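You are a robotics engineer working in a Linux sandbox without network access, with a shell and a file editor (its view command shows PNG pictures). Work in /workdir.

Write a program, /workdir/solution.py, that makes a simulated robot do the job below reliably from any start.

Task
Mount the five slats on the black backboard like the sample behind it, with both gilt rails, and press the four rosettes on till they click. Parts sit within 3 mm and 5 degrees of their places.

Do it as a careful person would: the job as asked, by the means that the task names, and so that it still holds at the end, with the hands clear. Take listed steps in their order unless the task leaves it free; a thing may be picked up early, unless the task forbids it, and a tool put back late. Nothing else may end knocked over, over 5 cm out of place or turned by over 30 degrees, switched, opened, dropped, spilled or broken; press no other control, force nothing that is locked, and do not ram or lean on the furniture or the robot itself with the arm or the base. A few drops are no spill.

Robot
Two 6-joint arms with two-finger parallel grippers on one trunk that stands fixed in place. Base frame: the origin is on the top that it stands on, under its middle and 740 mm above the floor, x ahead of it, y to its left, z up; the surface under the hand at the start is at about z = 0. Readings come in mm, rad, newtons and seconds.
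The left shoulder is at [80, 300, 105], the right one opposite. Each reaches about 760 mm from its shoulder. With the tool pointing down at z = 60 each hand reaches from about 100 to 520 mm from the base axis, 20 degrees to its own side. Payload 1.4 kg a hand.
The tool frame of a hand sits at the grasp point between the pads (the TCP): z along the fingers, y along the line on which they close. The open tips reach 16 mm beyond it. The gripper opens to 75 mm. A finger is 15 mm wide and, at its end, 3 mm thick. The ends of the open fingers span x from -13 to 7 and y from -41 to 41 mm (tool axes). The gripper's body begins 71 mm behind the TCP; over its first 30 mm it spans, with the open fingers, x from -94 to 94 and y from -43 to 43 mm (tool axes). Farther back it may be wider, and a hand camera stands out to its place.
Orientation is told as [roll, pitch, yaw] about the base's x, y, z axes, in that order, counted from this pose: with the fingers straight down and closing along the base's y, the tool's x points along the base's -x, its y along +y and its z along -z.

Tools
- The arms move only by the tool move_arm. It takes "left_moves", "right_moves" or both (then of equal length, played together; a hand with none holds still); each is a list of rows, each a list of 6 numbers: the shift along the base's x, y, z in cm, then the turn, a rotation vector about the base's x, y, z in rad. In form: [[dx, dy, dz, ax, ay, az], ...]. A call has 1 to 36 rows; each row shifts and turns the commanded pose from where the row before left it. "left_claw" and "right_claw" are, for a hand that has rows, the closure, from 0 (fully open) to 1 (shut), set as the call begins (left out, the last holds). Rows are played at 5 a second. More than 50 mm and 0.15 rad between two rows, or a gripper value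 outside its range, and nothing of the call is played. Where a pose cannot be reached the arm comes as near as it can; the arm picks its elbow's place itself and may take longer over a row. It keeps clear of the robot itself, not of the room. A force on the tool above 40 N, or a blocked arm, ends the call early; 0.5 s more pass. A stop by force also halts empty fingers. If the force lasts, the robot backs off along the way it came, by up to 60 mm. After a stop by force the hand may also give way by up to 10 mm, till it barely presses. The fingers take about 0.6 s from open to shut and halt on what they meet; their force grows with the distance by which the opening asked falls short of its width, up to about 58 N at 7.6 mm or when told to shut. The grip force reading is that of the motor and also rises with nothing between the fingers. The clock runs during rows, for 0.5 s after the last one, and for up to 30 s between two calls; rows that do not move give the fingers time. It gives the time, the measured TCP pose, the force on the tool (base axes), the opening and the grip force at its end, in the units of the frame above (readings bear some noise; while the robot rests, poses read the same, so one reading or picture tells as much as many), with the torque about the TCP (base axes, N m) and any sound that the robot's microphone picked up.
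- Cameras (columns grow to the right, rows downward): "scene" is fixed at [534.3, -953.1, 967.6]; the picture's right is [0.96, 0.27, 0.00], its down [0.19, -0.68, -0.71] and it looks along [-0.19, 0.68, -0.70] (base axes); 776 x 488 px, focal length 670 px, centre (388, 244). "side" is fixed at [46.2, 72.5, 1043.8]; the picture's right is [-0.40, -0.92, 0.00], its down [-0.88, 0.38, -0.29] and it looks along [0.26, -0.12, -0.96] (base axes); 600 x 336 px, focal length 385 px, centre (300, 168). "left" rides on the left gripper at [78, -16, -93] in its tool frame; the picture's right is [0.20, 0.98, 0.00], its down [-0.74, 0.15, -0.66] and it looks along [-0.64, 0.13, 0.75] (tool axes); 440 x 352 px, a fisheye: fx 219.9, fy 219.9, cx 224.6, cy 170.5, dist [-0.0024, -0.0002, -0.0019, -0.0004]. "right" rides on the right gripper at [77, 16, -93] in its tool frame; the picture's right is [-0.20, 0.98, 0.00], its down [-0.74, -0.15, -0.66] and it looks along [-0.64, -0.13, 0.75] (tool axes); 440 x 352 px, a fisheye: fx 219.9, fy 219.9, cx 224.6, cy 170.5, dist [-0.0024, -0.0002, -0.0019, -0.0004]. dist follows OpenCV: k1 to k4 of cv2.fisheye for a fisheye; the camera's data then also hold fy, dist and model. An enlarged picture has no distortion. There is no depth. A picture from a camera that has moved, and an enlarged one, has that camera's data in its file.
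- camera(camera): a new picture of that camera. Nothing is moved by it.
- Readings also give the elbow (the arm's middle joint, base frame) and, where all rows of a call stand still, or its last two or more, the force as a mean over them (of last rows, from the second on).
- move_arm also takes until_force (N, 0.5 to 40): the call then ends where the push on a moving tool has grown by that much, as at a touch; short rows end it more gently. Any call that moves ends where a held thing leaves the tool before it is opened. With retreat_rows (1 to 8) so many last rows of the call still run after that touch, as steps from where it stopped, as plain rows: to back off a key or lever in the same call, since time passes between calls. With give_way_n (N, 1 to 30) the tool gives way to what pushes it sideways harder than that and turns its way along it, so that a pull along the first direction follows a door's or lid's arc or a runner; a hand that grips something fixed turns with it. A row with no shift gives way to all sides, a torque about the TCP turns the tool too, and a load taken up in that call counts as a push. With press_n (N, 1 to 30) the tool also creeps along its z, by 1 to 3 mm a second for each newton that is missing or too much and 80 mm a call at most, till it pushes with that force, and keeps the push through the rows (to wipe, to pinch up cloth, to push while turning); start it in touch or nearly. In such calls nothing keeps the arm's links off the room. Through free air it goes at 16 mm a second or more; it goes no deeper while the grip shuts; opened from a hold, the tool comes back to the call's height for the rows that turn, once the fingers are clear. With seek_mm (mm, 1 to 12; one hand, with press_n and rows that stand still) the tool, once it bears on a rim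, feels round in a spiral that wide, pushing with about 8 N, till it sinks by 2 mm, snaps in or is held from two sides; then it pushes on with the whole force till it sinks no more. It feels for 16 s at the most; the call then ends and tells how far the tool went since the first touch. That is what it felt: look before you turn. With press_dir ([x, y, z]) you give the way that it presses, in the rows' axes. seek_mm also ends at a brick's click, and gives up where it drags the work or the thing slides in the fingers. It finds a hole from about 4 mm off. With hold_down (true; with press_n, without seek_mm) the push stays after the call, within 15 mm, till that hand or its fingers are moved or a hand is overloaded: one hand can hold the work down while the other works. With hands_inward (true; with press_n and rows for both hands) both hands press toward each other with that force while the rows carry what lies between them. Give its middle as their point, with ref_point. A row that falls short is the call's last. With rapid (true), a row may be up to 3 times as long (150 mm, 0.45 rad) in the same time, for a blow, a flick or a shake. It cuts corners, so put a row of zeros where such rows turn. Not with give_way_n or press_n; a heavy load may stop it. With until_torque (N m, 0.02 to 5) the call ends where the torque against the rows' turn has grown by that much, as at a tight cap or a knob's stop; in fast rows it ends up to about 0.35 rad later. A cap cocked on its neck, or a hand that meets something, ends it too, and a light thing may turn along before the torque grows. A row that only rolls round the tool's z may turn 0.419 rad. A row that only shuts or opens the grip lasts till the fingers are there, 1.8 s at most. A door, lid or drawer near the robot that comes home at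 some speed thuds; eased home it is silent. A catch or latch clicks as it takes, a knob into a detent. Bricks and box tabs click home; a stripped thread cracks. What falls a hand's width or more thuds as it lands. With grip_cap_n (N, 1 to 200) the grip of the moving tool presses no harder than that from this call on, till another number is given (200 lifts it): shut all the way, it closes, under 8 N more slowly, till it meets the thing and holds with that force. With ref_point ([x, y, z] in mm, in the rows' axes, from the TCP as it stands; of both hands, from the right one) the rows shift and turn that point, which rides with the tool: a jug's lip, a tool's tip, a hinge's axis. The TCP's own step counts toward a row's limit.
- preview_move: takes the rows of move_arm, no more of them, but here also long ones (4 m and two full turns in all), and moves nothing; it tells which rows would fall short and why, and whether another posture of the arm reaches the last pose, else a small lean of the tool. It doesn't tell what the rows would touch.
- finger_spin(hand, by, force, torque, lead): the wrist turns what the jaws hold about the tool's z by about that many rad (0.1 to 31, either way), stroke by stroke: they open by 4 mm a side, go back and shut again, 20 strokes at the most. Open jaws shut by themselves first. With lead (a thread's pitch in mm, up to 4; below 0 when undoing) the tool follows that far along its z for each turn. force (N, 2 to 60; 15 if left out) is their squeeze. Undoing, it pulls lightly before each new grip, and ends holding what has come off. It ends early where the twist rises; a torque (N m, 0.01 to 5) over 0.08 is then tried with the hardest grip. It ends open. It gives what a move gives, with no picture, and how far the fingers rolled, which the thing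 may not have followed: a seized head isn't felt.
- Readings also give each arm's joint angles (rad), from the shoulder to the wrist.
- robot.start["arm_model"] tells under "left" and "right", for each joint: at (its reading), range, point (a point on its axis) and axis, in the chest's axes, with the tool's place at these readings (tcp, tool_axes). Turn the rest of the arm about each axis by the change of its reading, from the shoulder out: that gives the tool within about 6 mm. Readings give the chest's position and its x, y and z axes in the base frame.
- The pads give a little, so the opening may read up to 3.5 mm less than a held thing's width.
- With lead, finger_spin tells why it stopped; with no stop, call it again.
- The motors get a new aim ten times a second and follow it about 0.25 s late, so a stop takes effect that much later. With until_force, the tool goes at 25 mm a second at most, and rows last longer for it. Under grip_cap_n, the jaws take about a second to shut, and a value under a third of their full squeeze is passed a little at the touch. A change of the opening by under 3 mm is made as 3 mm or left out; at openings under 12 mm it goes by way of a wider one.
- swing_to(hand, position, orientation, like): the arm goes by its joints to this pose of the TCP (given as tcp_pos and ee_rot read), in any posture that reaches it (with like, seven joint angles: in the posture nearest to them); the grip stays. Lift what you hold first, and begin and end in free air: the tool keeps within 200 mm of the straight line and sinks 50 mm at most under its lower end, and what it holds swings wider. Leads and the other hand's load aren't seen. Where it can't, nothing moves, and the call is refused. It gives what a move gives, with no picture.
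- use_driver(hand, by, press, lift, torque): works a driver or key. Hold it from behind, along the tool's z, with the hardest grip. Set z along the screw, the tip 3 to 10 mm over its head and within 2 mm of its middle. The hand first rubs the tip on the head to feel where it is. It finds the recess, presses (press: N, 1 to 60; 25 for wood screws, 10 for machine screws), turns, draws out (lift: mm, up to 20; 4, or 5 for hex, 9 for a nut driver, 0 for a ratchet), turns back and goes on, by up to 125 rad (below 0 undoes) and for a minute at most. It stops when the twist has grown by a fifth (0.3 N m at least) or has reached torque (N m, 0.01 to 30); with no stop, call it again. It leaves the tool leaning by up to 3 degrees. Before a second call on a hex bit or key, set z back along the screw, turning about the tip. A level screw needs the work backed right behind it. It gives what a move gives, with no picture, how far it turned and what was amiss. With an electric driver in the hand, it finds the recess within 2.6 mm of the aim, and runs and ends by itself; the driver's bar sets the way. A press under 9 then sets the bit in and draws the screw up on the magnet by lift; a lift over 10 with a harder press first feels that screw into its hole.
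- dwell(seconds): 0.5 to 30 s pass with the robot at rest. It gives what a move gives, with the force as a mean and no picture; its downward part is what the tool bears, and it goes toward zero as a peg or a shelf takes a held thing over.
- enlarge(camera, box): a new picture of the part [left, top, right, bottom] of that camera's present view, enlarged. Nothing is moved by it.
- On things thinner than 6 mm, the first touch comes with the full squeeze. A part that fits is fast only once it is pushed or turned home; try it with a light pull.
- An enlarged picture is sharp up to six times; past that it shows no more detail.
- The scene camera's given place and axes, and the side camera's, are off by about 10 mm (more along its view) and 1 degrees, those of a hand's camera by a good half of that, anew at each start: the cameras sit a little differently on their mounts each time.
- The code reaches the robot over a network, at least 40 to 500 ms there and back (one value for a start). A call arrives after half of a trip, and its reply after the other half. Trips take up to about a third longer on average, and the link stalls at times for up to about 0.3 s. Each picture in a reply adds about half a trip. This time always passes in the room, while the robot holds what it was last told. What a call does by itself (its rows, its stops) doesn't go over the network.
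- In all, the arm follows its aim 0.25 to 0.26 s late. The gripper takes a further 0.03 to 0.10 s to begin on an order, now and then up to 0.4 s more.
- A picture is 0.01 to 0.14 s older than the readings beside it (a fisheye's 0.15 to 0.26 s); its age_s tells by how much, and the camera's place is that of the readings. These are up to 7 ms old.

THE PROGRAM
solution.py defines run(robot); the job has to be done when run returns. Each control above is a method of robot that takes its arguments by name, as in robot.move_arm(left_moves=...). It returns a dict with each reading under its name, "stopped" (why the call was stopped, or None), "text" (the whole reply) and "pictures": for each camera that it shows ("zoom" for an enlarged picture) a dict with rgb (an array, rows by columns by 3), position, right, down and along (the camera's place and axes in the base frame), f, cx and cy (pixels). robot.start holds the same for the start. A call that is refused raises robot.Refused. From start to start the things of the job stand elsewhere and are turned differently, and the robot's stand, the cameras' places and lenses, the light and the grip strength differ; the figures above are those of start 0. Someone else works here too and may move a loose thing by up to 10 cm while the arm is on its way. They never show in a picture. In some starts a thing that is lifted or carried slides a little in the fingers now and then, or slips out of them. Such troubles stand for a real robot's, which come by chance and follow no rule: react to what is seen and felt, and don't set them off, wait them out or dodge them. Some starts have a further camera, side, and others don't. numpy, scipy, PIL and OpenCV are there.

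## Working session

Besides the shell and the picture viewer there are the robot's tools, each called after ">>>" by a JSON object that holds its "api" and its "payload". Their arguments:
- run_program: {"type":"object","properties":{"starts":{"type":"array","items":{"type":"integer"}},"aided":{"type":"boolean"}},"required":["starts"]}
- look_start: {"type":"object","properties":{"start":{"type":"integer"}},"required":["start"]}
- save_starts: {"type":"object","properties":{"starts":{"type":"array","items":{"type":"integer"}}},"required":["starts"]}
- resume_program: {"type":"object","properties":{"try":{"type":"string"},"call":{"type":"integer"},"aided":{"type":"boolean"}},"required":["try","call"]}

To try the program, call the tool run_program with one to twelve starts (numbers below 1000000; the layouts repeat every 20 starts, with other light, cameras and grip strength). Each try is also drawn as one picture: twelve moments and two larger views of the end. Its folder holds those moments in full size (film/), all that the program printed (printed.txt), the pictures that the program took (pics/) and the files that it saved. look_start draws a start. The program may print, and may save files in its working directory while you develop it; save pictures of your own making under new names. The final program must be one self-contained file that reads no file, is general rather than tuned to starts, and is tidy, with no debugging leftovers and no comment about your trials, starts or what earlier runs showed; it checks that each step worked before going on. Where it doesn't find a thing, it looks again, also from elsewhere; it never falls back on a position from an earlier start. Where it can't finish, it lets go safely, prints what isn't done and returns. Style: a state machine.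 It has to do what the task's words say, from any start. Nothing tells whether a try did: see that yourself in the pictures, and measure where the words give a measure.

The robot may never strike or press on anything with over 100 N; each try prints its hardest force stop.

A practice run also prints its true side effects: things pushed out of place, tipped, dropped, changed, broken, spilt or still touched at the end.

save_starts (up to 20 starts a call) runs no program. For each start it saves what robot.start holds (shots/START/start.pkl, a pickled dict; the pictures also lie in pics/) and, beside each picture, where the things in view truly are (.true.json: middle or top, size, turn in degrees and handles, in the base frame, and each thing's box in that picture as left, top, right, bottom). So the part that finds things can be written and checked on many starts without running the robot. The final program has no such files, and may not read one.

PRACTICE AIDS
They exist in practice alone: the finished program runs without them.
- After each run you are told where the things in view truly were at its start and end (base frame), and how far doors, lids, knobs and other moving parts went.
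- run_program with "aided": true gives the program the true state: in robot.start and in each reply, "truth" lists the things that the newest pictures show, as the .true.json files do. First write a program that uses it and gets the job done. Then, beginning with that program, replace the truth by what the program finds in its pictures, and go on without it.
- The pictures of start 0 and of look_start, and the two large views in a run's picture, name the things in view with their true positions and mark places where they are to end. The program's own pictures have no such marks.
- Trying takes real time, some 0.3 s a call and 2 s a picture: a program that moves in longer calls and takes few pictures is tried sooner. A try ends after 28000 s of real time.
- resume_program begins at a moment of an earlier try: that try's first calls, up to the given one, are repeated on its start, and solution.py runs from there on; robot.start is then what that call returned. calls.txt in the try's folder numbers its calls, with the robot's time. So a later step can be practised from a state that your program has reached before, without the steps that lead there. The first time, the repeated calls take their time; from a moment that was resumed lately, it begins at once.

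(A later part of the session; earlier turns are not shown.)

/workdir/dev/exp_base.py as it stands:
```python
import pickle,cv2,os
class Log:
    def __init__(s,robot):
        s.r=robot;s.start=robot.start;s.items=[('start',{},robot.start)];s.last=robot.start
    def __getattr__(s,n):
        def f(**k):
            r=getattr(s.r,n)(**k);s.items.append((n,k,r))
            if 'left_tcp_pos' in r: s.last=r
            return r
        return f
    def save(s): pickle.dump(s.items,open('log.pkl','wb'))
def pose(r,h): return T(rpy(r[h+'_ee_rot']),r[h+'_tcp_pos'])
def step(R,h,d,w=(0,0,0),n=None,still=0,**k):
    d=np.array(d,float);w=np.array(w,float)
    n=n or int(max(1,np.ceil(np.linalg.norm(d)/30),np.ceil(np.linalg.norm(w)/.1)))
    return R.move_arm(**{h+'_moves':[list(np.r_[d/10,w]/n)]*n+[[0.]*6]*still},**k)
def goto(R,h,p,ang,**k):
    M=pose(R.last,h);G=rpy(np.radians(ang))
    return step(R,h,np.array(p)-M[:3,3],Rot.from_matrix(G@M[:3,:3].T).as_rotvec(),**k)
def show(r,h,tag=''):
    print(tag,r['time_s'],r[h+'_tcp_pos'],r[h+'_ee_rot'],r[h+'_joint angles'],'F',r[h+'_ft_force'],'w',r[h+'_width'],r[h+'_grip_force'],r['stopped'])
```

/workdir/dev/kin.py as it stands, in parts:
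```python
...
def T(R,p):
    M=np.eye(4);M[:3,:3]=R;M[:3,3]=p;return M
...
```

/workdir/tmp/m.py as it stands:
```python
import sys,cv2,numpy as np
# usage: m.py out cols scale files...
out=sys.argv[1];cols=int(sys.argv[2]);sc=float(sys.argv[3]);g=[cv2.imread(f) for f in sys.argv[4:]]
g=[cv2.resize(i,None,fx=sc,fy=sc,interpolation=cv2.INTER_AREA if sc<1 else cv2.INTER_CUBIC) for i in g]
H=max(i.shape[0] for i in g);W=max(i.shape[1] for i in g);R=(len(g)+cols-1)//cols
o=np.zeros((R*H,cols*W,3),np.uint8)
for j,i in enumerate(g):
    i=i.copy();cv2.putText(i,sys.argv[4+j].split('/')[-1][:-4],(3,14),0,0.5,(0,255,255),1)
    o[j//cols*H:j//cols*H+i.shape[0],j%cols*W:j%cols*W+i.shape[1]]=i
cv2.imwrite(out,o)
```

```bash
cd /workdir; cut -c1-150 runs/003_start10/printed.txt | head -52; ls runs/003_start10; P=runs/003_start10/pics; ls $P | head -20 | tr '\n' ' '
```

```text
/workdir/runs/003_start10 True
[330, 80, 200][0, 10, 0] 1.5 [379.1, 215.7, 140.3] [-0.005, 0.043, -0.002] [0.222, 0.442, 0.0, 1.23, 1.511, 1.557, 0.22] F [4.6, -1.3, 1.7] w 75.0 0.1
[330, 80, 120][0, 10, 0] 3.5 [355.5, 152.0, 129.5] [-0.012, 0.096, 0.0] [0.389, 0.468, 0.0, 1.248, 1.51, 1.522, 0.389] F [-0.9, 0.1, -1.1] w 75.0 0.0 
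[300, 130, 80][0, 0, 0] 6.0 [293.4, 132.9, 78.5] [0.007, 0.038, 0.002] [0.534, 0.244, 0.0, 1.742, 1.19, 1.557, 0.536] F [0.7, 0.6, -0.2] w 75.0 0.1 No
[300, 30, 80][0, 0, 0] 8.6 [300.1, 29.7, 82.0] [-0.011, -0.014, 0.0] [0.761, 0.457, 0.0, 1.429, 1.237, 1.573, 0.761] F [-1.6, 1.7, -1.2] w 75.0 0.0 No
[250, 80, 120][0, 0, 0] 11.1 [251.5, 80.1, 118.0] [0.007, 0.0, 0.002] [0.754, 0.195, 0.0, 1.639, 1.312, 1.574, 0.756] F [1.6, -1.0, 0.0] w 75.0 0.1 No
[330, 100, 120][0, 0, -45] 14.5 [327.5, 99.6, 122.3] [0.007, -0.007, -0.787] [0.663, 0.407, 0.0, 1.344, 1.382, 1.578, -0.124] F [-1.3, -0.2, -0.8] w 7
[300, 120, 120][0, 0, -90] 18.0 [300.7, 122.2, 118.4] [-0.01, 0.019, -1.564] [0.747, 0.23, 0.0, 1.599, 1.333, 1.578, -0.817] F [1.6, -1.3, 0.0] w 75.0
[300, 160, 100][0, 0, 0] 23.0 [300.1, 159.9, 99.6] [0.009, -0.003, -0.012] [0.466, 0.175, 0.0, 1.735, 1.232, 1.581, 0.452] F [1.8, -0.5, 0.5] w 75.0 0
 25.3 [299.4, 130.8, 62.4] [0.0, -0.012, 0.004] [0.541, 0.237, 0.0, 1.808, 1.086, 1.578, 0.543] F [0.9, 0.0, 0.5] w 75.0 0.1 None
dwell 29.0 [299.3, 130.7, 62.3] [0.0, -0.012, 0.002] [0.541, 0.237, 0.0, 1.808, 1.086, 1.578, 0.543] F [0.2, 0.9, 1.2] w 75.0 0.1 None
(0, 1, 0) 30.3 [299.3, 130.9, 61.9] [0.002, -0.01, 0.004] [0.541, 0.239, 0.0, 1.808, 1.086, 1.578, 0.543] F [-0.1, 0.2, 0.8] w 75.0 0.0 None
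(0, 1, 0) 32.0 [299.5, 131.7, 61.8] [0.002, -0.01, 0.004] [0.538, 0.239, 0.0, 1.808, 1.087, 1.578, 0.541] F [-1.0, -0.1, 0.1] w 75.0 0.1 None
(0, 1, 0) 33.7 [299.8, 132.1, 61.8] [0.002, -0.01, 0.004] [0.536, 0.239, 0.0, 1.808, 1.087, 1.578, 0.541] F [-0.3, -0.6, -0.3] w 75.0 0.0 None
(0, 1, 0) 35.4 [300.8, 133.2, 61.8] [0.002, -0.01, 0.005] [0.532, 0.239, 0.0, 1.808, 1.086, 1.578, 0.538] F [0.2, 0.3, 0.3] w 75.0 0.1 None
(0, 1, 0) 37.1 [300.2, 134.3, 61.6] [0.002, -0.009, 0.005] [0.531, 0.239, 0.0, 1.81, 1.086, 1.578, 0.536] F [0.0, -0.7, -0.2] w 75.0 0.1 None
(0, 1, 0) 38.8 [300.9, 135.0, 61.5] [0.002, -0.009, 0.005] [0.527, 0.239, 0.0, 1.81, 1.086, 1.578, 0.532] F [-0.8, -0.4, 0.8] w 75.0 0.1 None
(0, -1, 0) 40.5 [300.7, 134.7, 61.4] [0.002, -0.009, 0.005] [0.529, 0.239, 0.0, 1.81, 1.086, 1.578, 0.534] F [0.4, 0.4, 0.2] w 75.0 0.0 None
(0, -1, 0) 42.2 [300.7, 134.7, 61.4] [0.002, -0.009, 0.005] [0.529, 0.239, 0.0, 1.81, 1.086, 1.578, 0.534] F [-0.2, 0.1, 0.6] w 75.0 0.0 None
(0, -1, 0) 43.9 [300.4, 134.0, 61.1] [0.002, -0.009, 0.003] [0.531, 0.239, 0.0, 1.81, 1.086, 1.578, 0.534] F [-0.2, 0.9, 0.1] w 75.0 0.1 None
(0, -1, 0) 45.6 [300.3, 133.4, 61.3] [0.002, -0.009, 0.003] [0.532, 0.239, 0.0, 1.81, 1.086, 1.578, 0.536] F [-0.5, 0.7, 0.3] w 75.0 0.1 None
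(0, -1, 0) 47.3 [299.8, 132.7, 61.0] [0.004, -0.007, 0.002] [0.536, 0.241, 0.0, 1.81, 1.086, 1.578, 0.539] F [-0.8, 0.6, 0.6] w 75.0 0.1 None
(0, -1, 0) 49.0 [300.0, 131.7, 60.2] [0.004, -0.007, 0.002] [0.538, 0.246, 0.0, 1.806, 1.086, 1.578, 0.539] F [0.4, 0.7, -1.0] w 75.0 0.0 None
(0, -1, 0) 50.7 [299.9, 130.6, 60.5] [0.002, -0.007, 0.002] [0.541, 0.246, 0.0, 1.805, 1.086, 1.578, 0.543] F [-1.0, 0.7, -0.2] w 75.0 0.0 None
(0, -1, 0) 52.4 [300.2, 128.7, 60.5] [0.002, -0.009, 0.002] [0.545, 0.25, 0.0, 1.799, 1.086, 1.576, 0.546] F [0.2, 1.1, -0.7] w 75.0 0.0 None
(1, 0, 0) 54.1 [301.2, 128.4, 60.8] [0.002, -0.01, 0.002] [0.545, 0.251, 0.0, 1.796, 1.086, 1.576, 0.546] F [-0.9, 0.7, -0.4] w 75.0 0.0 None
(1, 0, 0) 55.8 [302.2, 128.4, 60.4] [0.002, -0.009, 0.003] [0.543, 0.255, 0.0, 1.792, 1.086, 1.578, 0.546] F [-1.0, -0.2, 0.1] w 75.0 0.0 None
(1, 0, 0) 57.6 [303.5, 127.7, 60.8] [0.0, -0.01, 0.003] [0.543, 0.258, 0.0, 1.789, 1.086, 1.578, 0.546] F [-1.0, 0.5, -0.1] w 75.0 0.0 None
(1, 0, 0) 59.3 [304.3, 127.4, 61.1] [0.0, -0.012, 0.003] [0.543, 0.26, 0.0, 1.784, 1.086, 1.578, 0.546] F [-1.1, 1.1, -0.7] w 75.0 0.1 None
(1, 0, 0) 61.0 [305.8, 126.5, 60.5] [-0.004, -0.012, 0.005] [0.539, 0.267, 0.0, 1.778, 1.086, 1.574, 0.545] F [-1.7, -0.3, 0.1] w 75.0 0.0 None
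(1, 0, 0) 62.7 [307.1, 126.6, 61.0] [-0.003, -0.014, 0.005] [0.539, 0.269, 0.0, 1.773, 1.087, 1.574, 0.543] F [-1.4, 1.5, 0.4] w 75.0 0.0 None
(-1, 0, 0) 64.4 [307.2, 126.6, 60.9] [-0.003, -0.014, 0.005] [0.539, 0.269, 0.0, 1.773, 1.086, 1.574, 0.543] F [0.3, -0.2, -0.6] w 75.0 0.0 None
(-1, 0, 0) 66.1 [306.6, 126.9, 60.7] [-0.002, -0.012, 0.003] [0.539, 0.269, 0.0, 1.775, 1.087, 1.574, 0.543] F [0.7, -0.3, 0.0] w 75.0 0.1 None
(-1, 0, 0) 67.8 [305.6, 126.9, 59.9] [0.0, -0.009, 0.003] [0.541, 0.269, 0.0, 1.778, 1.086, 1.574, 0.543] F [0.6, 0.1, 0.2] w 75.0 0.1 None
(-1, 0, 0) 69.5 [305.1, 127.2, 59.9] [0.0, -0.009, 0.003] [0.541, 0.267, 0.0, 1.78, 1.087, 1.574, 0.543] F [1.2, -0.9, 0.2] w 75.0 0.0 None
(-1, 0, 0) 71.2 [302.9, 127.7, 59.7] [0.002, -0.005, 0.002] [0.543, 0.262, 0.0, 1.789, 1.086, 1.574, 0.545] F [0.8, -0.8, -0.2] w 75.0 0.0 None
(-1, 0, 0) 72.8 [301.7, 128.3, 59.4] [0.002, -0.005, 0.002] [0.543, 0.26, 0.0, 1.792, 1.087, 1.574, 0.545] F [1.7, -0.4, 0.3] w 75.0 0.0 None
(-1, 0, 0) 74.5 [301.2, 128.6, 59.3] [0.002, -0.003, 0.002] [0.543, 0.258, 0.0, 1.794, 1.087, 1.574, 0.545] F [1.3, -1.3, -0.9] w 75.0 0.1 None
(-1, 0, 0) 76.2 [300.0, 128.6, 59.3] [0.004, -0.003, 0.002] [0.545, 0.255, 0.0, 1.798, 1.087, 1.574, 0.546] F [1.2, -1.0, -0.1] w 75.0 0.1 None
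(0, 0, 1) 77.9 [299.9, 128.7, 59.4] [0.003, -0.002, 0.002] [0.545, 0.255, 0.0, 1.798, 1.087, 1.574, 0.546] F [0.6, -0.6, 0.0] w 75.0 0.1 None
(0, 0, 1) 79.6 [300.0, 128.7, 60.1] [0.002, -0.004, 0.002] [0.545, 0.253, 0.0, 1.798, 1.087, 1.574, 0.546] F [0.9, -0.4, -1.3] w 75.0 0.0 None
(0, 0, 1) 81.3 [299.9, 128.8, 60.4] [0.002, -0.004, 0.002] [0.545, 0.253, 0.0, 1.796, 1.089, 1.574, 0.546] F [0.4, 0.1, -1.3] w 75.0 0.1 None
(0, 0, 1) 83.0 [299.7, 128.5, 61.5] [0.002, -0.004, 0.002] [0.545, 0.251, 0.0, 1.794, 1.094, 1.574, 0.546] F [0.5, 0.5, -0.8] w 75.0 0.1 None
(0, 0, 1) 84.7 [299.2, 128.8, 62.1] [0.003, -0.002, 0.002] [0.546, 0.25, 0.0, 1.794, 1.096, 1.574, 0.548] F [-0.6, 0.5, -0.5] w 75.0 0.0 None
(0, 0, 1) 86.4 [299.1, 129.0, 63.4] [0.003, -0.002, 0.002] [0.545, 0.25, 0.0, 1.791, 1.101, 1.574, 0.546] F [0.1, -0.5, -0.3] w 75.0 0.0 None
(0, 0, -1) 88.1 [299.4, 129.0, 63.3] [0.003, -0.004, 0.002] [0.545, 0.25, 0.0, 1.791, 1.101, 1.574, 0.546] F [0.5, -0.7, -0.7] w 75.0 0.1 None
(0, 0, -1) 89.8 [299.3, 128.8, 63.3] [0.002, -0.004, 0.002] [0.545, 0.25, 0.0, 1.791, 1.1, 1.574, 0.548] F [1.3, -0.6, -0.3] w 75.0 0.1 None
(0, 0, -1) 91.5 [299.6, 128.8, 63.1] [0.002, -0.004, 0.002] [0.545, 0.25, 0.0, 1.791, 1.098, 1.574, 0.548] F [0.8, -0.1, -0.5] w 75.0 0.1 None
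(0, 0, -1) 93.2 [298.9, 128.6, 62.7] [0.003, -0.004, 0.002] [0.546, 0.25, 0.0, 1.792, 1.098, 1.574, 0.548] F [0.9, -1.0, 0.8] w 75.0 0.0 None
(0, 0, -1) 94.9 [299.5, 128.1, 62.7] [0.002, -0.005, 0.001] [0.546, 0.25, 0.0, 1.794, 1.094, 1.574, 0.548] F [1.4, -0.7, 0.3] w 75.0 0.0 None
(0, 0, -1) 96.6 [299.5, 128.4, 61.7] [0.002, -0.005, 0.001] [0.546, 0.25, 0.0, 1.798, 1.093, 1.574, 0.548] F [1.7, -0.4, 0.9] w 75.0 0.0 None
(0, 0, -1) 98.2 [299.6, 128.2, 60.8] [0.0, -0.007, 0.003] [0.546, 0.25, 0.0, 1.799, 1.087, 1.574, 0.548] F [-0.5, -0.7, 0.6] w 75.0 0.1 None
calls.txt
film
film.png
log.pkl
pics
printed.txt
solution.py
000_left.json 000_left.png 000_right.json 000_right.png 000_scene.json 000_scene.png 000_side.json 000_side.png 002_left.json 002_left.png 003_zoom.json 003_zoom.png 005_left.json 005_left.png 006_zoom.json 006_zoom.png 009_left.json 009_left.png 010_zoom.json 010_zoom.png 
```

```bash
cd /workdir; python3 - <<'E'
import pickle
L=pickle.load(open('runs/003_start10/log.pkl','rb'))
for n,k,r in L[1:5]:
    if n=='move_arm': print(k['left_moves'][0],len(k['left_moves']),r['stopped'],'|',r['text'][:400],'...',r['text'][-300:])
print(L[2][2]['text'],L[2][2].keys())
E
P=runs/003_start10/pics; python3 tmp/m.py tmp/a.png 4 0.9 $(ls $P/0[0-2]*_left.png | sed -n '2,9p') $(ls $P/*zoom.png | sed -n '3,6p')
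```

```text
[np.float64(-0.7744444444444443), np.float64(-2.406666666666667), np.float64(1.0255555555555556), np.float64(0.0006554552671653567), np.float64(0.018170602060101453), np.float64(-0.00017268756264849519)] 11 None | time_s: 1.5
left_tcp_pos: [379.1, 215.7, 140.3]
left_ee_rot: [-0.005, 0.043, -0.002]
left_ft_force: [4.6, -1.3, 1.7]
left_ft_torque: [-0.01, -0.05, -0.04]
left_width: 75.0
left_grip_force: 0.1
left_joint angles: [0.222, 0.442, 0.0, 1.23, 1.511, 1.557, 0.22]
left_elbow: [189.9, 271.0, 344.0]
left hand out of reach, approached as far as the arm can: row 4 (row 4: joint 4 at its end (1 is at the shou ... : 0.1
right_joint angles: [0.007, 0.464, 0.0, 1.29, 1.421, 1.564, 0.007]
right_elbow: [197.9, -299.0, 341.1]
left joints allow a turn about the tool's z of: [2.269, -1.92]
chest position: [0.0, 0.1, 104.8]
chest axes: [[1.0, 0.0, 0.0], [0.0, 1.0, 0.0], [0.0, 0.0, 1.0]]
head pan, tilt: [0.211, 0.867]
[np.float64(-0.9820000000000004), np.float64(-2.7139999999999995), np.float64(-0.40600000000000025), np.float64(0.0010211138353355925), np.float64(0.026305524239207075), np.float64(0.0002907918867417666)] 7 None | time_s: 3.5
left_tcp_pos: [355.5, 152.0, 129.5]
left_ee_rot: [-0.012, 0.096, 0.0]
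left_ft_force: [-0.9, 0.1, -1.1]
left_ft_torque: [-0.03, -0.08, -0.08]
left_width: 75.0
left_grip_force: 0.0
left_joint angles: [0.389, 0.468, 0.0, 1.248, 1.51, 1.522, 0.389]
left_elbow: [189.1, 246.9, 341.0]
left hand out of reach, approached as far as the arm can: row 3 (row 3: joint 4 at its end (1 is at the shoul ...  0.1
right_joint angles: [0.007, 0.464, 0.0, 1.29, 1.421, 1.564, 0.007]
right_elbow: [197.9, -299.0, 341.1]
left joints allow a turn about the tool's z of: [2.443, -1.571]
chest position: [0.0, 0.1, 104.8]
chest axes: [[1.0, 0.0, 0.0], [0.0, 1.0, 0.0], [0.0, 0.0, 1.0]]
head pan, tilt: [0.211, 0.867]
taken dict_keys(['stopped', 'text', 'taken', 'pictures'])
```

View /workdir/tmp/a.png

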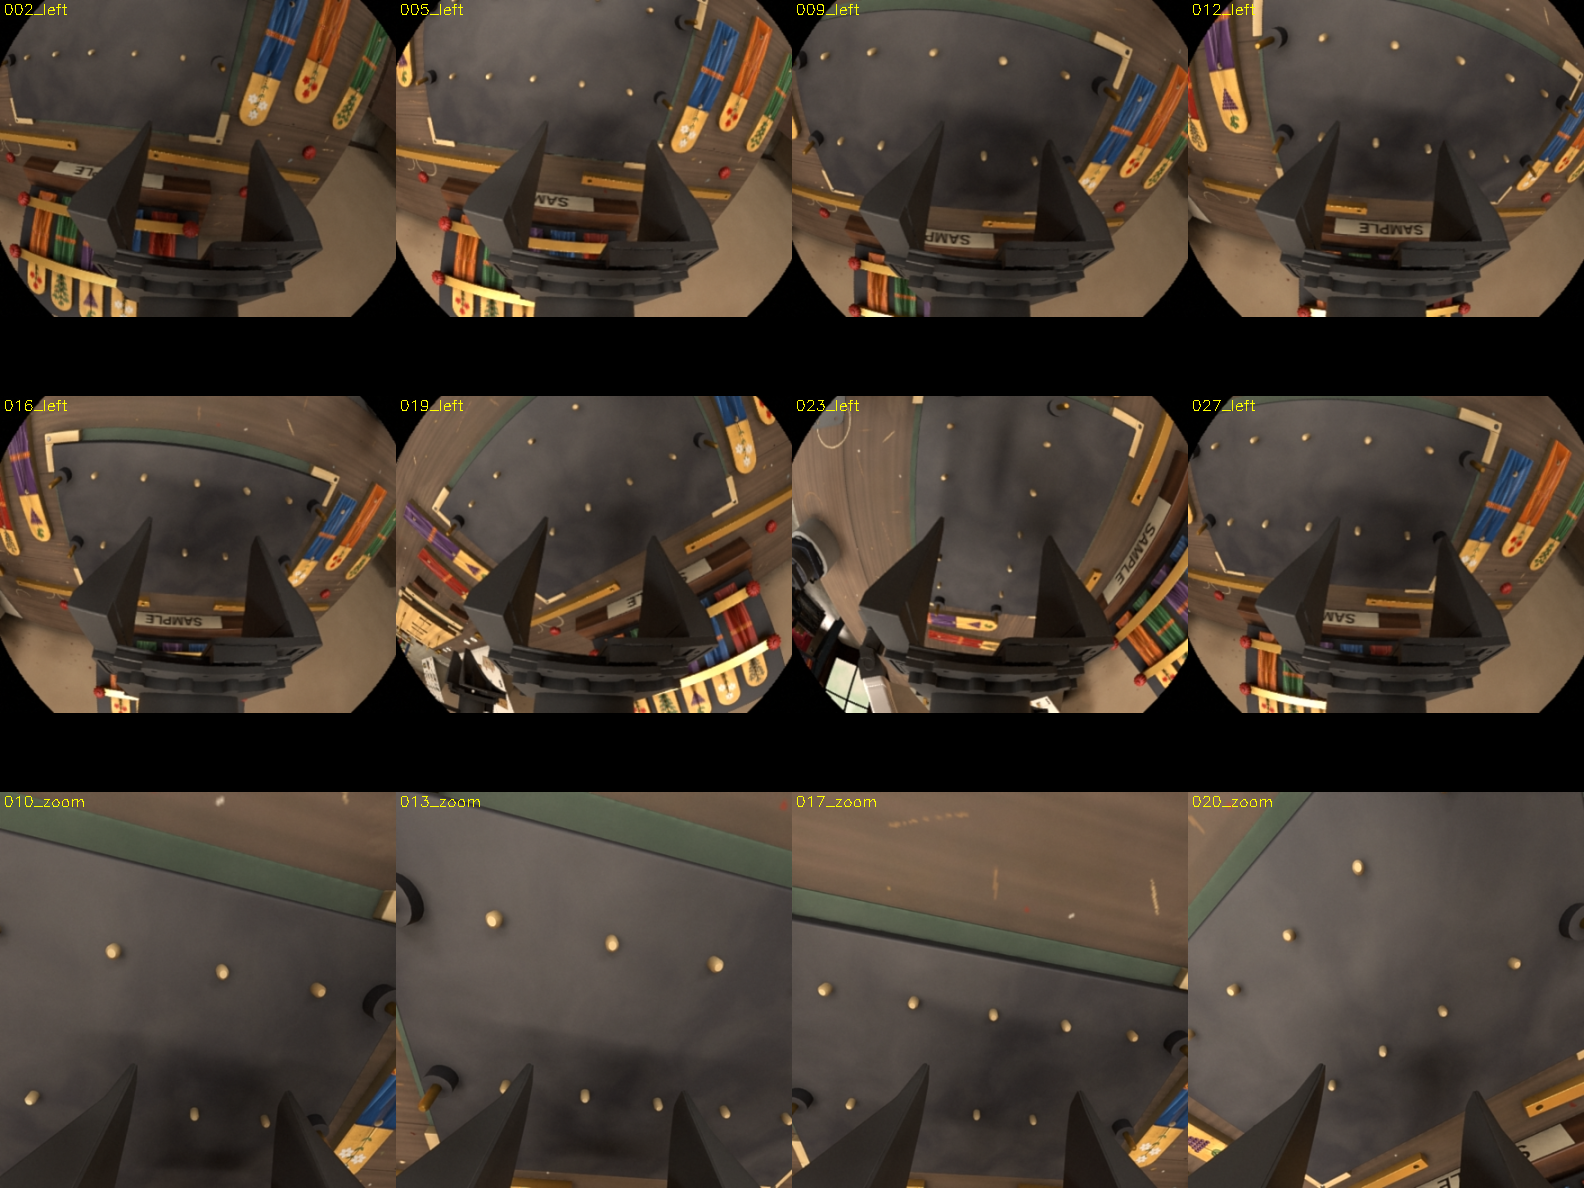

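```bash
cd /workdir; cat > tmp/g1.py <<'E'
import json,numpy as np
from scipy.optimize import least_squares
from scipy.spatial.transform import Rotation as Rot
np.set_printoptions(precision=1,suppress=True,linewidth=200)
c=json.load(open('runs/002_start10/pics/002_zoom.json'))
R0=np.array([c['right'],c['down'],c['along']]).T;p0=np.array(c['position'])
pins=[(984,179),(1076,194),(1170,210),(1267,227),(1365,243),(933,320),(1033,339),(1135,358),(1239,378),(1346,397)]
posts=[(910,139),(1447,229),(852,281),(1434,388)]
cor=[(940,47),(1478,131),(812,368)]
def proj(P,x):
    q=(P-p0-x[:3])@(Rot.from_rotvec(x[3:6]).as_matrix()@R0);return np.c_[c['f']*q[:,0]/q[:,2]+c['cx']+776,c['f']*q[:,1]/q[:,2]+c['cy']]
def res(x):
    pitch,xa,xb,zp,py,zb=x[6:]
    P=[[xx,88+pitch*k,zp] for xx in (xa,xb) for k in (2,1,0,-1,-2)]+[[xx,88+s*py,53] for xx in (xa,xb) for s in (1,-1)]+[[444,253,zb],[444,-77,zb],[214,253,zb]]
    return np.r_[(proj(np.array(P),x)-np.array(pins+posts+cor)).ravel(),x[:3]/10,x[3:6]/.017]
r=least_squares(res,[0]*6+[52,340,240,26,150,16]);print(r.x,r.x[3:6]*57.3,r.fun)
E
python3 tmp/g1.py
```

```text
[ -7.6  -0.6  -2.4  -0.    0.   -0.   53.3 338.7 245.1  27.9 146.1  11.2] [-0.2  0.9 -0.3] [-0.7 -0.7 -0.1  0.1  0.4  0.2 -0.4 -0.4 -0.4  0.2  0.   0.6  0.1  0.2  0.2  0.1  0.4 -0.5 -0.2  0.2 -0.1  0.1 -0.3  0.1  0.3  0.1  0.6 -0.4  2.2 -0.4 -0.7 -0.1 -1.4  0.4 -0.8 -0.1 -0.2 -0.2  1.
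 -0.3]
```

```bash
cd /workdir; cat >> dev/exp_base.py <<'E'
def campose(p): return T(np.array([p['right'],p['down'],p['along']]).T,p['position'])
def fish(p,P):
    C=campose(p);q=(np.atleast_2d(P)-C[:3,3])@C[:3,:3]
    if 'dist' not in p: return np.c_[p['f']*q[:,0]/q[:,2]+p['cx'],p['f']*q[:,1]/q[:,2]+p['cy']]
    r=np.hypot(q[:,0],q[:,1]);t=np.arctan2(r,q[:,2]);k=p['dist']
    d=t*(1+k[0]*t**2+k[1]*t**4+k[2]*t**6+k[3]*t**8)/r
    return np.c_[p['f']*d*q[:,0]+p['cx'],p['fy']*d*q[:,1]+p['cy']]
def zoomat(R,h,pic,P,half=40):
    u,v=fish(pic,np.array(P,float))[0];H,W=pic['rgb'].shape[:2]
    u=np.clip(u,half,W-half);v=np.clip(v,half,H-half)
    r=R.enlarge(camera=h,box=[int(u-half),int(v-half),int(u+half),int(v+half)]);print(len(R.items)-1,P,r['text'][:30]);return r
E
cat > tmp/e2.py <<'E'
def run(robot):
    R=Log(robot)
    try:
        h='left'
        r=goto(R,h,[270,200,110],[0,0,0],still=2);show(r,h)
        r=goto(R,h,[290,190,70],[0,0,0],still=2);show(r,h);p=R.camera(camera=h)['pictures'][h]
        for P in ([245,196,22],[245,236,40],[339,196,22],[339,236,40],[245,142,22],[322,302,12],[270,302,12]): zoomat(R,h,p,P)
        r=goto(R,h,[210,200,75],[0,-30,0],still=2);show(r,h);p=R.camera(camera=h)['pictures'][h]
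        for P in ([245,196,22],[245,236,35],[214,253,16]): zoomat(R,h,p,P)
        r=goto(R,h,[330,302,90],[0,0,0],still=2);show(r,h)
        r=goto(R,h,[310,302,50],[0,0,0],still=2);show(r,h);p=R.camera(camera=h)['pictures'][h]
        for P in ([250,305,12],[345,302,12]): zoomat(R,h,p,P)
        zoomat(R,h,p,[300,302,12],110)
        r=goto(R,h,[440,425,60],[0,0,0],still=2);show(r,h);p=R.camera(camera=h)['pictures'][h]
        for P in ([453,425,9],[511,472,12]): zoomat(R,h,p,P)
        r=goto(R,h,[400,425,60],[0,-20,0],still=2);show(r,h);p=R.camera(camera=h)['pictures'][h]
        for P in ([453,425,9],[511,472,12]): zoomat(R,h,p,P)
        r=goto(R,h,[480,420,60],[0,0,-90],still=2);show(r,h);p=R.camera(camera=h)['pictures'][h]
        for P in ([453,425,9],[511,472,12]): zoomat(R,h,p,P)
        r=goto(R,h,[300,140,110],[0,0,-90],still=2);show(r,h)
        r=goto(R,'right',[300,-130,110],[0,0,90],still=2);show(r,'right');p=R.camera(camera='right')['pictures']['right']
        R.camera(camera='scene');p=R.camera(camera='scene')['pictures']['scene']
        zoomat(R,'scene',p,[300,140,170],70);zoomat(R,'scene',p,[300,-130,170],70)
    finally: R.save()
E
cat dev/kin.py dev/exp_base.py tmp/e2.py > solution.py
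```

```text
(no output)
```

>>> {"api": "run_program", "payload": {"starts": [10]}}

```text
start 10: the program ran to its end; ended at 37 s after 40 calls; force stops 0; side effects: none; picture: runs/004_start10/film.png
truly, at the start (base frame, mm): small red slat middle [310.0, -219.0, 6.0], turned -97.0 degrees; small blue slat middle [322.0, 302.0, 6.0], turned -93.0 degrees; small purple slat middle [257.0, -139.0, 6.0], turned -87.0 degrees; small green slat middle [297.0, 463.0, 6.0], turned -96.0 degrees; small orange slat middle [277.0, 368.0, 6.0], turned -93.0 degrees; gilt rail middle [501.0, 322.0, 6.0], turned -94.0 degrees; gilt rail middle [492.0, -121.0, 6.0], turned -90.0 degrees; red rosette middle [453.0, 425.0, 9.0], turned 99.0 degrees; red rosette middle [559.0, 340.0, 9.0], turned 107.0 degrees; red rosette middle [632.0, -111.0, 9.0], turned 68.0 degrees; red rosette middle [552.0, -164.0, 9.0], turned -14.0 degrees; medium butterfly key middle [369.0, -327.0, 11.0], turned -86.0 degrees; brass thumb nut middle [464.0, -328.0, 8.0], turned 90.0 degrees; brass thumb nut middle [464.0, -391.0, 8.0], turned 90.0 degrees; pale batten middle [314.0, -393.0, 9.0], turned -89.0 degrees; large butterfly key middle [264.0, -327.0, 11.0], turned -95.0 degrees
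truly, at the end (base frame, mm): small red slat middle [310.0, -219.0, 6.0], turned -97.0 degrees; small blue slat middle [322.0, 302.0, 6.0], turned -93.0 degrees; small purple slat middle [257.0, -139.0, 6.0], turned -87.0 degrees; small green slat middle [297.0, 463.0, 6.0], turned -96.0 degrees; small orange slat middle [277.0, 368.0, 6.0], turned -93.0 degrees; gilt rail middle [501.0, 322.0, 6.0], turned -94.0 degrees; gilt rail middle [492.0, -121.0, 6.0], turned -90.0 degrees; red rosette middle [453.0, 425.0, 9.0], turned 99.0 degrees; red rosette middle [559.0, 340.0, 9.0], turned 107.0 degrees; red rosette middle [632.0, -111.0, 9.0], turned 68.0 degrees; red rosette middle [552.0, -164.0, 9.0], turned -14.0 degrees; black backboard middle [329.0, 88.0, 29.0], turned -90.0 degrees; large butterfly key middle [264.0, -327.0, 11.0], turned -95.0 degrees; medium butterfly key middle [369.0, -327.0, 11.0], turned -86.0 degrees; brass thumb nut middle [464.0, -328.0, 8.0], turned 90.0 degrees; pale batten middle [314.0, -393.0, 9.0], turned -89.0 degrees
 2.3 [269.7, 200.5, 111.3] [-0.007, 0.014, -0.002] [0.367, 0.014, 0.0, 1.869, 1.271, 1.56, 0.367] F [0.9, -0.7, 0.7] w 75.0 0.0 None
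 3.8 [290.9, 189.9, 72.6] [0.002, -0.014, 0.005] [0.384, 0.101, 0.0, 1.925, 1.103, 1.578, 0.389] F [-0.5, 0.0, -0.5] w 75.0 0.0 None
4 [245, 196, 22] 3.98 times; it has an f, cx an
5 [245, 236, 40] 3.79 times; it has an f, cx an
6 [339, 196, 22] 5.37 times; it has an f, cx an
7 [339, 236, 40] 5.09 times; it has an f, cx an
8 [245, 142, 22] 3.35 times; it has an f, cx an
9 [322, 302, 12] 4.16 times; it has an f, cx an
10 [270, 302, 12] 3.26 times; it has an f, cx an
 9.1 [208.9, 200.3, 72.2] [0.005, -0.522, 0.0] [0.77, -0.627, 0.0, 2.485, 0.895, 1.929, 0.698] F [0.8, 0.5, 0.4] w 75.0 0.0 None
13 [245, 196, 22] 5.07 times; it has an f, cx an
14 [245, 236, 35] 5.07 times; it has an f, cx an
15 [214, 253, 16] 4.24 times; it has an f, cx an
 12.8 [329.4, 302.3, 88.9] [0.005, -0.012, -0.003] [-0.003, 0.155, 0.0, 1.798, 1.176, 1.576, -0.007] F [-1.3, 0.1, -0.3] w 75.0 0.1 None
 14.4 [309.9, 301.6, 50.1] [0.0, 0.014, -0.001] [-0.005, 0.14, 0.0, 1.979, 1.037, 1.571, -0.007] F [2.2, 0.1, 0.0] w 75.0 0.1 None
19 [250, 305, 12] 3.61 times; it has an f, cx an
20 [345, 302, 12] 5.35 times; it has an f, cx an
21 [300, 302, 12] 1.44 times; it has an f, cx an
 18.1 [442.9, 425.1, 61.5] [0.005, -0.01, 0.003] [-0.284, 0.7, 0.0, 1.131, 1.299, 1.573, -0.281] F [-2.2, -1.8, -0.6] w 75.0 0.1 None
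24 [453, 425, 9] 5.19 times; it has an f, cx an
25 [511, 472, 12] 5.15 times; it has an f, cx an
 21.1 [397.3, 423.1, 56.8] [-0.007, -0.332, 0.002] [-0.367, 0.234, 0.0, 1.829, 0.77, 1.447, -0.346] F [2.2, 0.0, -0.1] w 75.0 0.0 None
28 [453, 425, 9] 5.31 times; it has an f, cx an
29 [511, 472, 12] 5.22 times; it has an f, cx an
 26.5 [482.1, 421.4, 63.1] [0.007, -0.016, -1.571] [-0.188, 0.632, 0.0, 1.234, 1.271, 1.553, -1.759] F [0.7, 0.3, 0.4] w 75.0 0.0 None
32 [453, 425, 9] 4.69 times; it has an f, cx an
33 [511, 472, 12] 3.70 times; it has an f, cx an
 31.1 [299.4, 139.4, 108.5] [-0.007, -0.007, -1.574] [0.702, 0.164, 0.0, 1.712, 1.267, 1.56, -0.874] F [0.1, 0.6, -0.6] w 75.0 0.1 None
 35.5 [300.5, -128.8, 109.5] [0.005, 0.004, 1.56] [0.728, 0.201, 0.0, 1.667, 1.279, 1.571, -0.831] F [1.0, 1.0, -0.1] w 75.0 0.1 None
39 [300, 140, 170] 3.49 times; it has an f, cx an
40 [300, -130, 170] 3.49 times; it has an f, cx an
```

```bash
cd /workdir; P=runs/004_start10/pics; python3 tmp/m.py tmp/a.png 4 0.9 $P/{004,005,006,007,013,014,019,020,024,028,029,033}_zoom.png;  python3 tmp/m.py tmp/b.png 2 1 $P/{039,040}_zoom.png
```

```text
[ WARN:0@0.025] global loadsave.cpp:275 findDecoder imread_('runs/004_start10/pics/007_zoom.png'): can't open/read file: check file path/integrity
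[ WARN:0@0.025] global loadsave.cpp:275 findDecoder imread_('runs/004_start10/pics/013_zoom.png'): can't open/read file: check file path/integrity
[ WARN:0@0.031] global loadsave.cpp:275 findDecoder imread_('runs/004_start10/pics/019_zoom.png'): can't open/read file: check file path/integrity
[ WARN:0@0.031] global loadsave.cpp:275 findDecoder imread_('runs/004_start10/pics/020_zoom.png'): can't open/read file: check file path/integrity
[ WARN:0@0.031] global loadsave.cpp:275 findDecoder imread_('runs/004_start10/pics/024_zoom.png'): can't open/read file: check file path/integrity
[ WARN:0@0.036] global loadsave.cpp:275 findDecoder imread_('runs/004_start10/pics/029_zoom.png'): can't open/read file: check file path/integrity
Traceback (most recent call last):
  File "/workdir/tmp/m.py", line 4, in <module>
    g=[cv2.resize(i,None,fx=sc,fy=sc,interpolation=cv2.INTER_AREA if sc<1 else cv2.INTER_CUBIC) for i in g]
       ~~~~~~~~~~^^^^^^^^^^^^^^^^^^^^^^^^^^^^^^^^^^^^^^^^^^^^^^^^^^^^^^^^^^^^^^^^^^^^^^^^^^^^^^
cv2.error: OpenCV(4.12.0) /io/opencv/modules/imgproc/src/resize.cpp:4208: error: (-215:Assertion failed) !ssize.empty() in function 'resize'

[ WARN:0@0.007] global loadsave.cpp:275 findDecoder imread_('runs/004_start10/pics/039_zoom.png'): can't open/read file: check file path/integrity
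[ WARN:0@0.007] global loadsave.cpp:275 findDecoder imread_('runs/004_start10/pics/040_zoom.png'): can't open/read file: check file path/integrity
Traceback (most recent call last):
  File "/workdir/tmp/m.py", line 4, in <module>
    g=[cv2.resize(i,None,fx=sc,fy=sc,interpolation=cv2.INTER_AREA if sc<1 else cv2.INTER_CUBIC) for i in g]
       ~~~~~~~~~~^^^^^^^^^^^^^^^^^^^^^^^^^^^^^^^^^^^^^^^^^^^^^^^^^^^^^^^^^^^^^^^^^^^^^^^^^^^^^^
cv2.error: OpenCV(4.12.0) /io/opencv/modules/imgproc/src/resize.cpp:4208: error: (-215:Assertion failed) !ssize.empty() in function 'resize'
```

View /workdir/tmp/a.png

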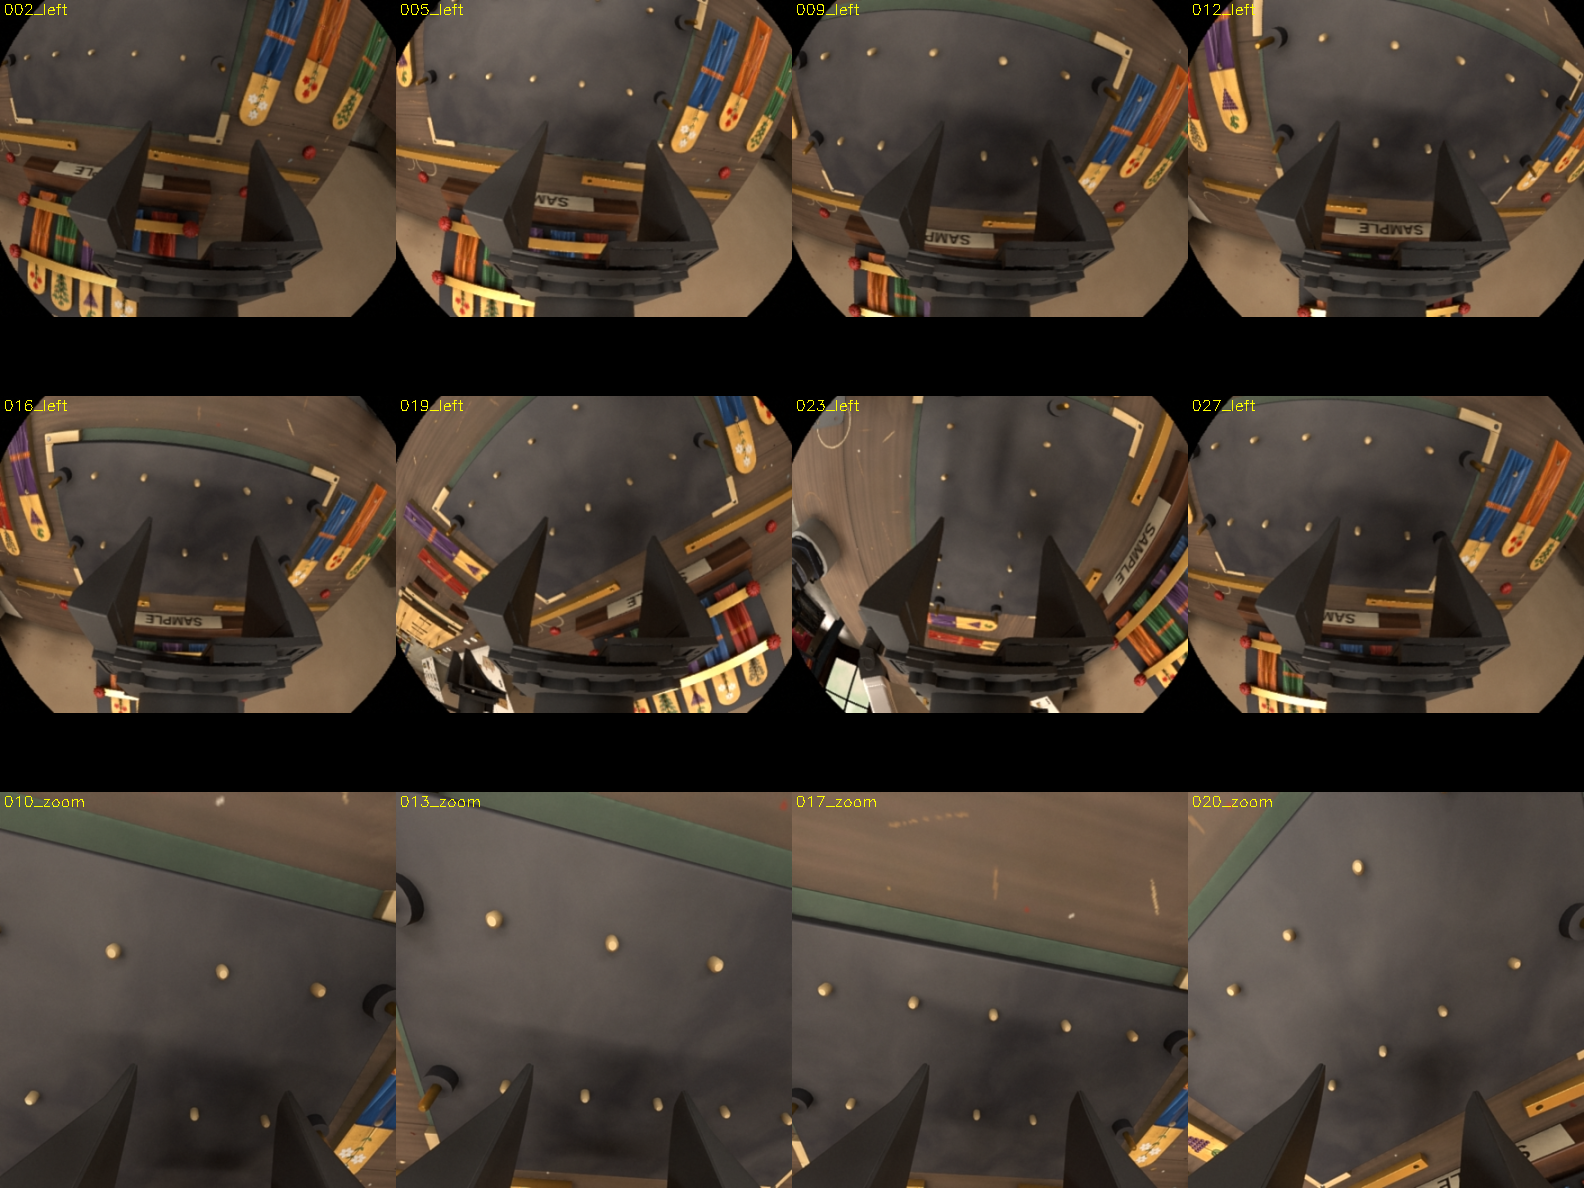

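View /workdir/tmp/b.png

```text
The path /workdir/tmp/b.png does not exist. Please provide a valid path.
```

```bash
cd /workdir; cat > tmp/lm.py <<'E'
import sys,cv2,numpy as np,pickle,glob
# usage: lm.py run out cols scale idx...
L=pickle.load(open(glob.glob(f'runs/{sys.argv[1]}*/log.pkl')[0],'rb'))
out=sys.argv[2];cols=int(sys.argv[3]);sc=float(sys.argv[4]);ids=[int(i) for i in sys.argv[5:]]
g=[list(L[i][2]['pictures'].values())[0]['rgb'][...,::-1] for i in ids]
g=[cv2.resize(i,None,fx=sc,fy=sc,interpolation=cv2.INTER_AREA if sc<1 else cv2.INTER_CUBIC) for i in g]
H=max(i.shape[0] for i in g);W=max(i.shape[1] for i in g);R=(len(g)+cols-1)//cols
o=np.zeros((R*H,cols*W,3),np.uint8)
for j,i in enumerate(g):
    i=i.copy();cv2.putText(i,str(ids[j]),(3,14),0,0.5,(0,255,255),1)
    o[j//cols*H:j//cols*H+i.shape[0],j%cols*W:j%cols*W+i.shape[1]]=i
cv2.imwrite(out,o)
E
python3 tmp/lm.py 004 tmp/a.png 4 0.9 4 5 6 7 13 14 19 20 24 28 29 33 && python3 tmp/lm.py 004 tmp/b.png 2 0.8 39 40
```

```text
(no output)
```

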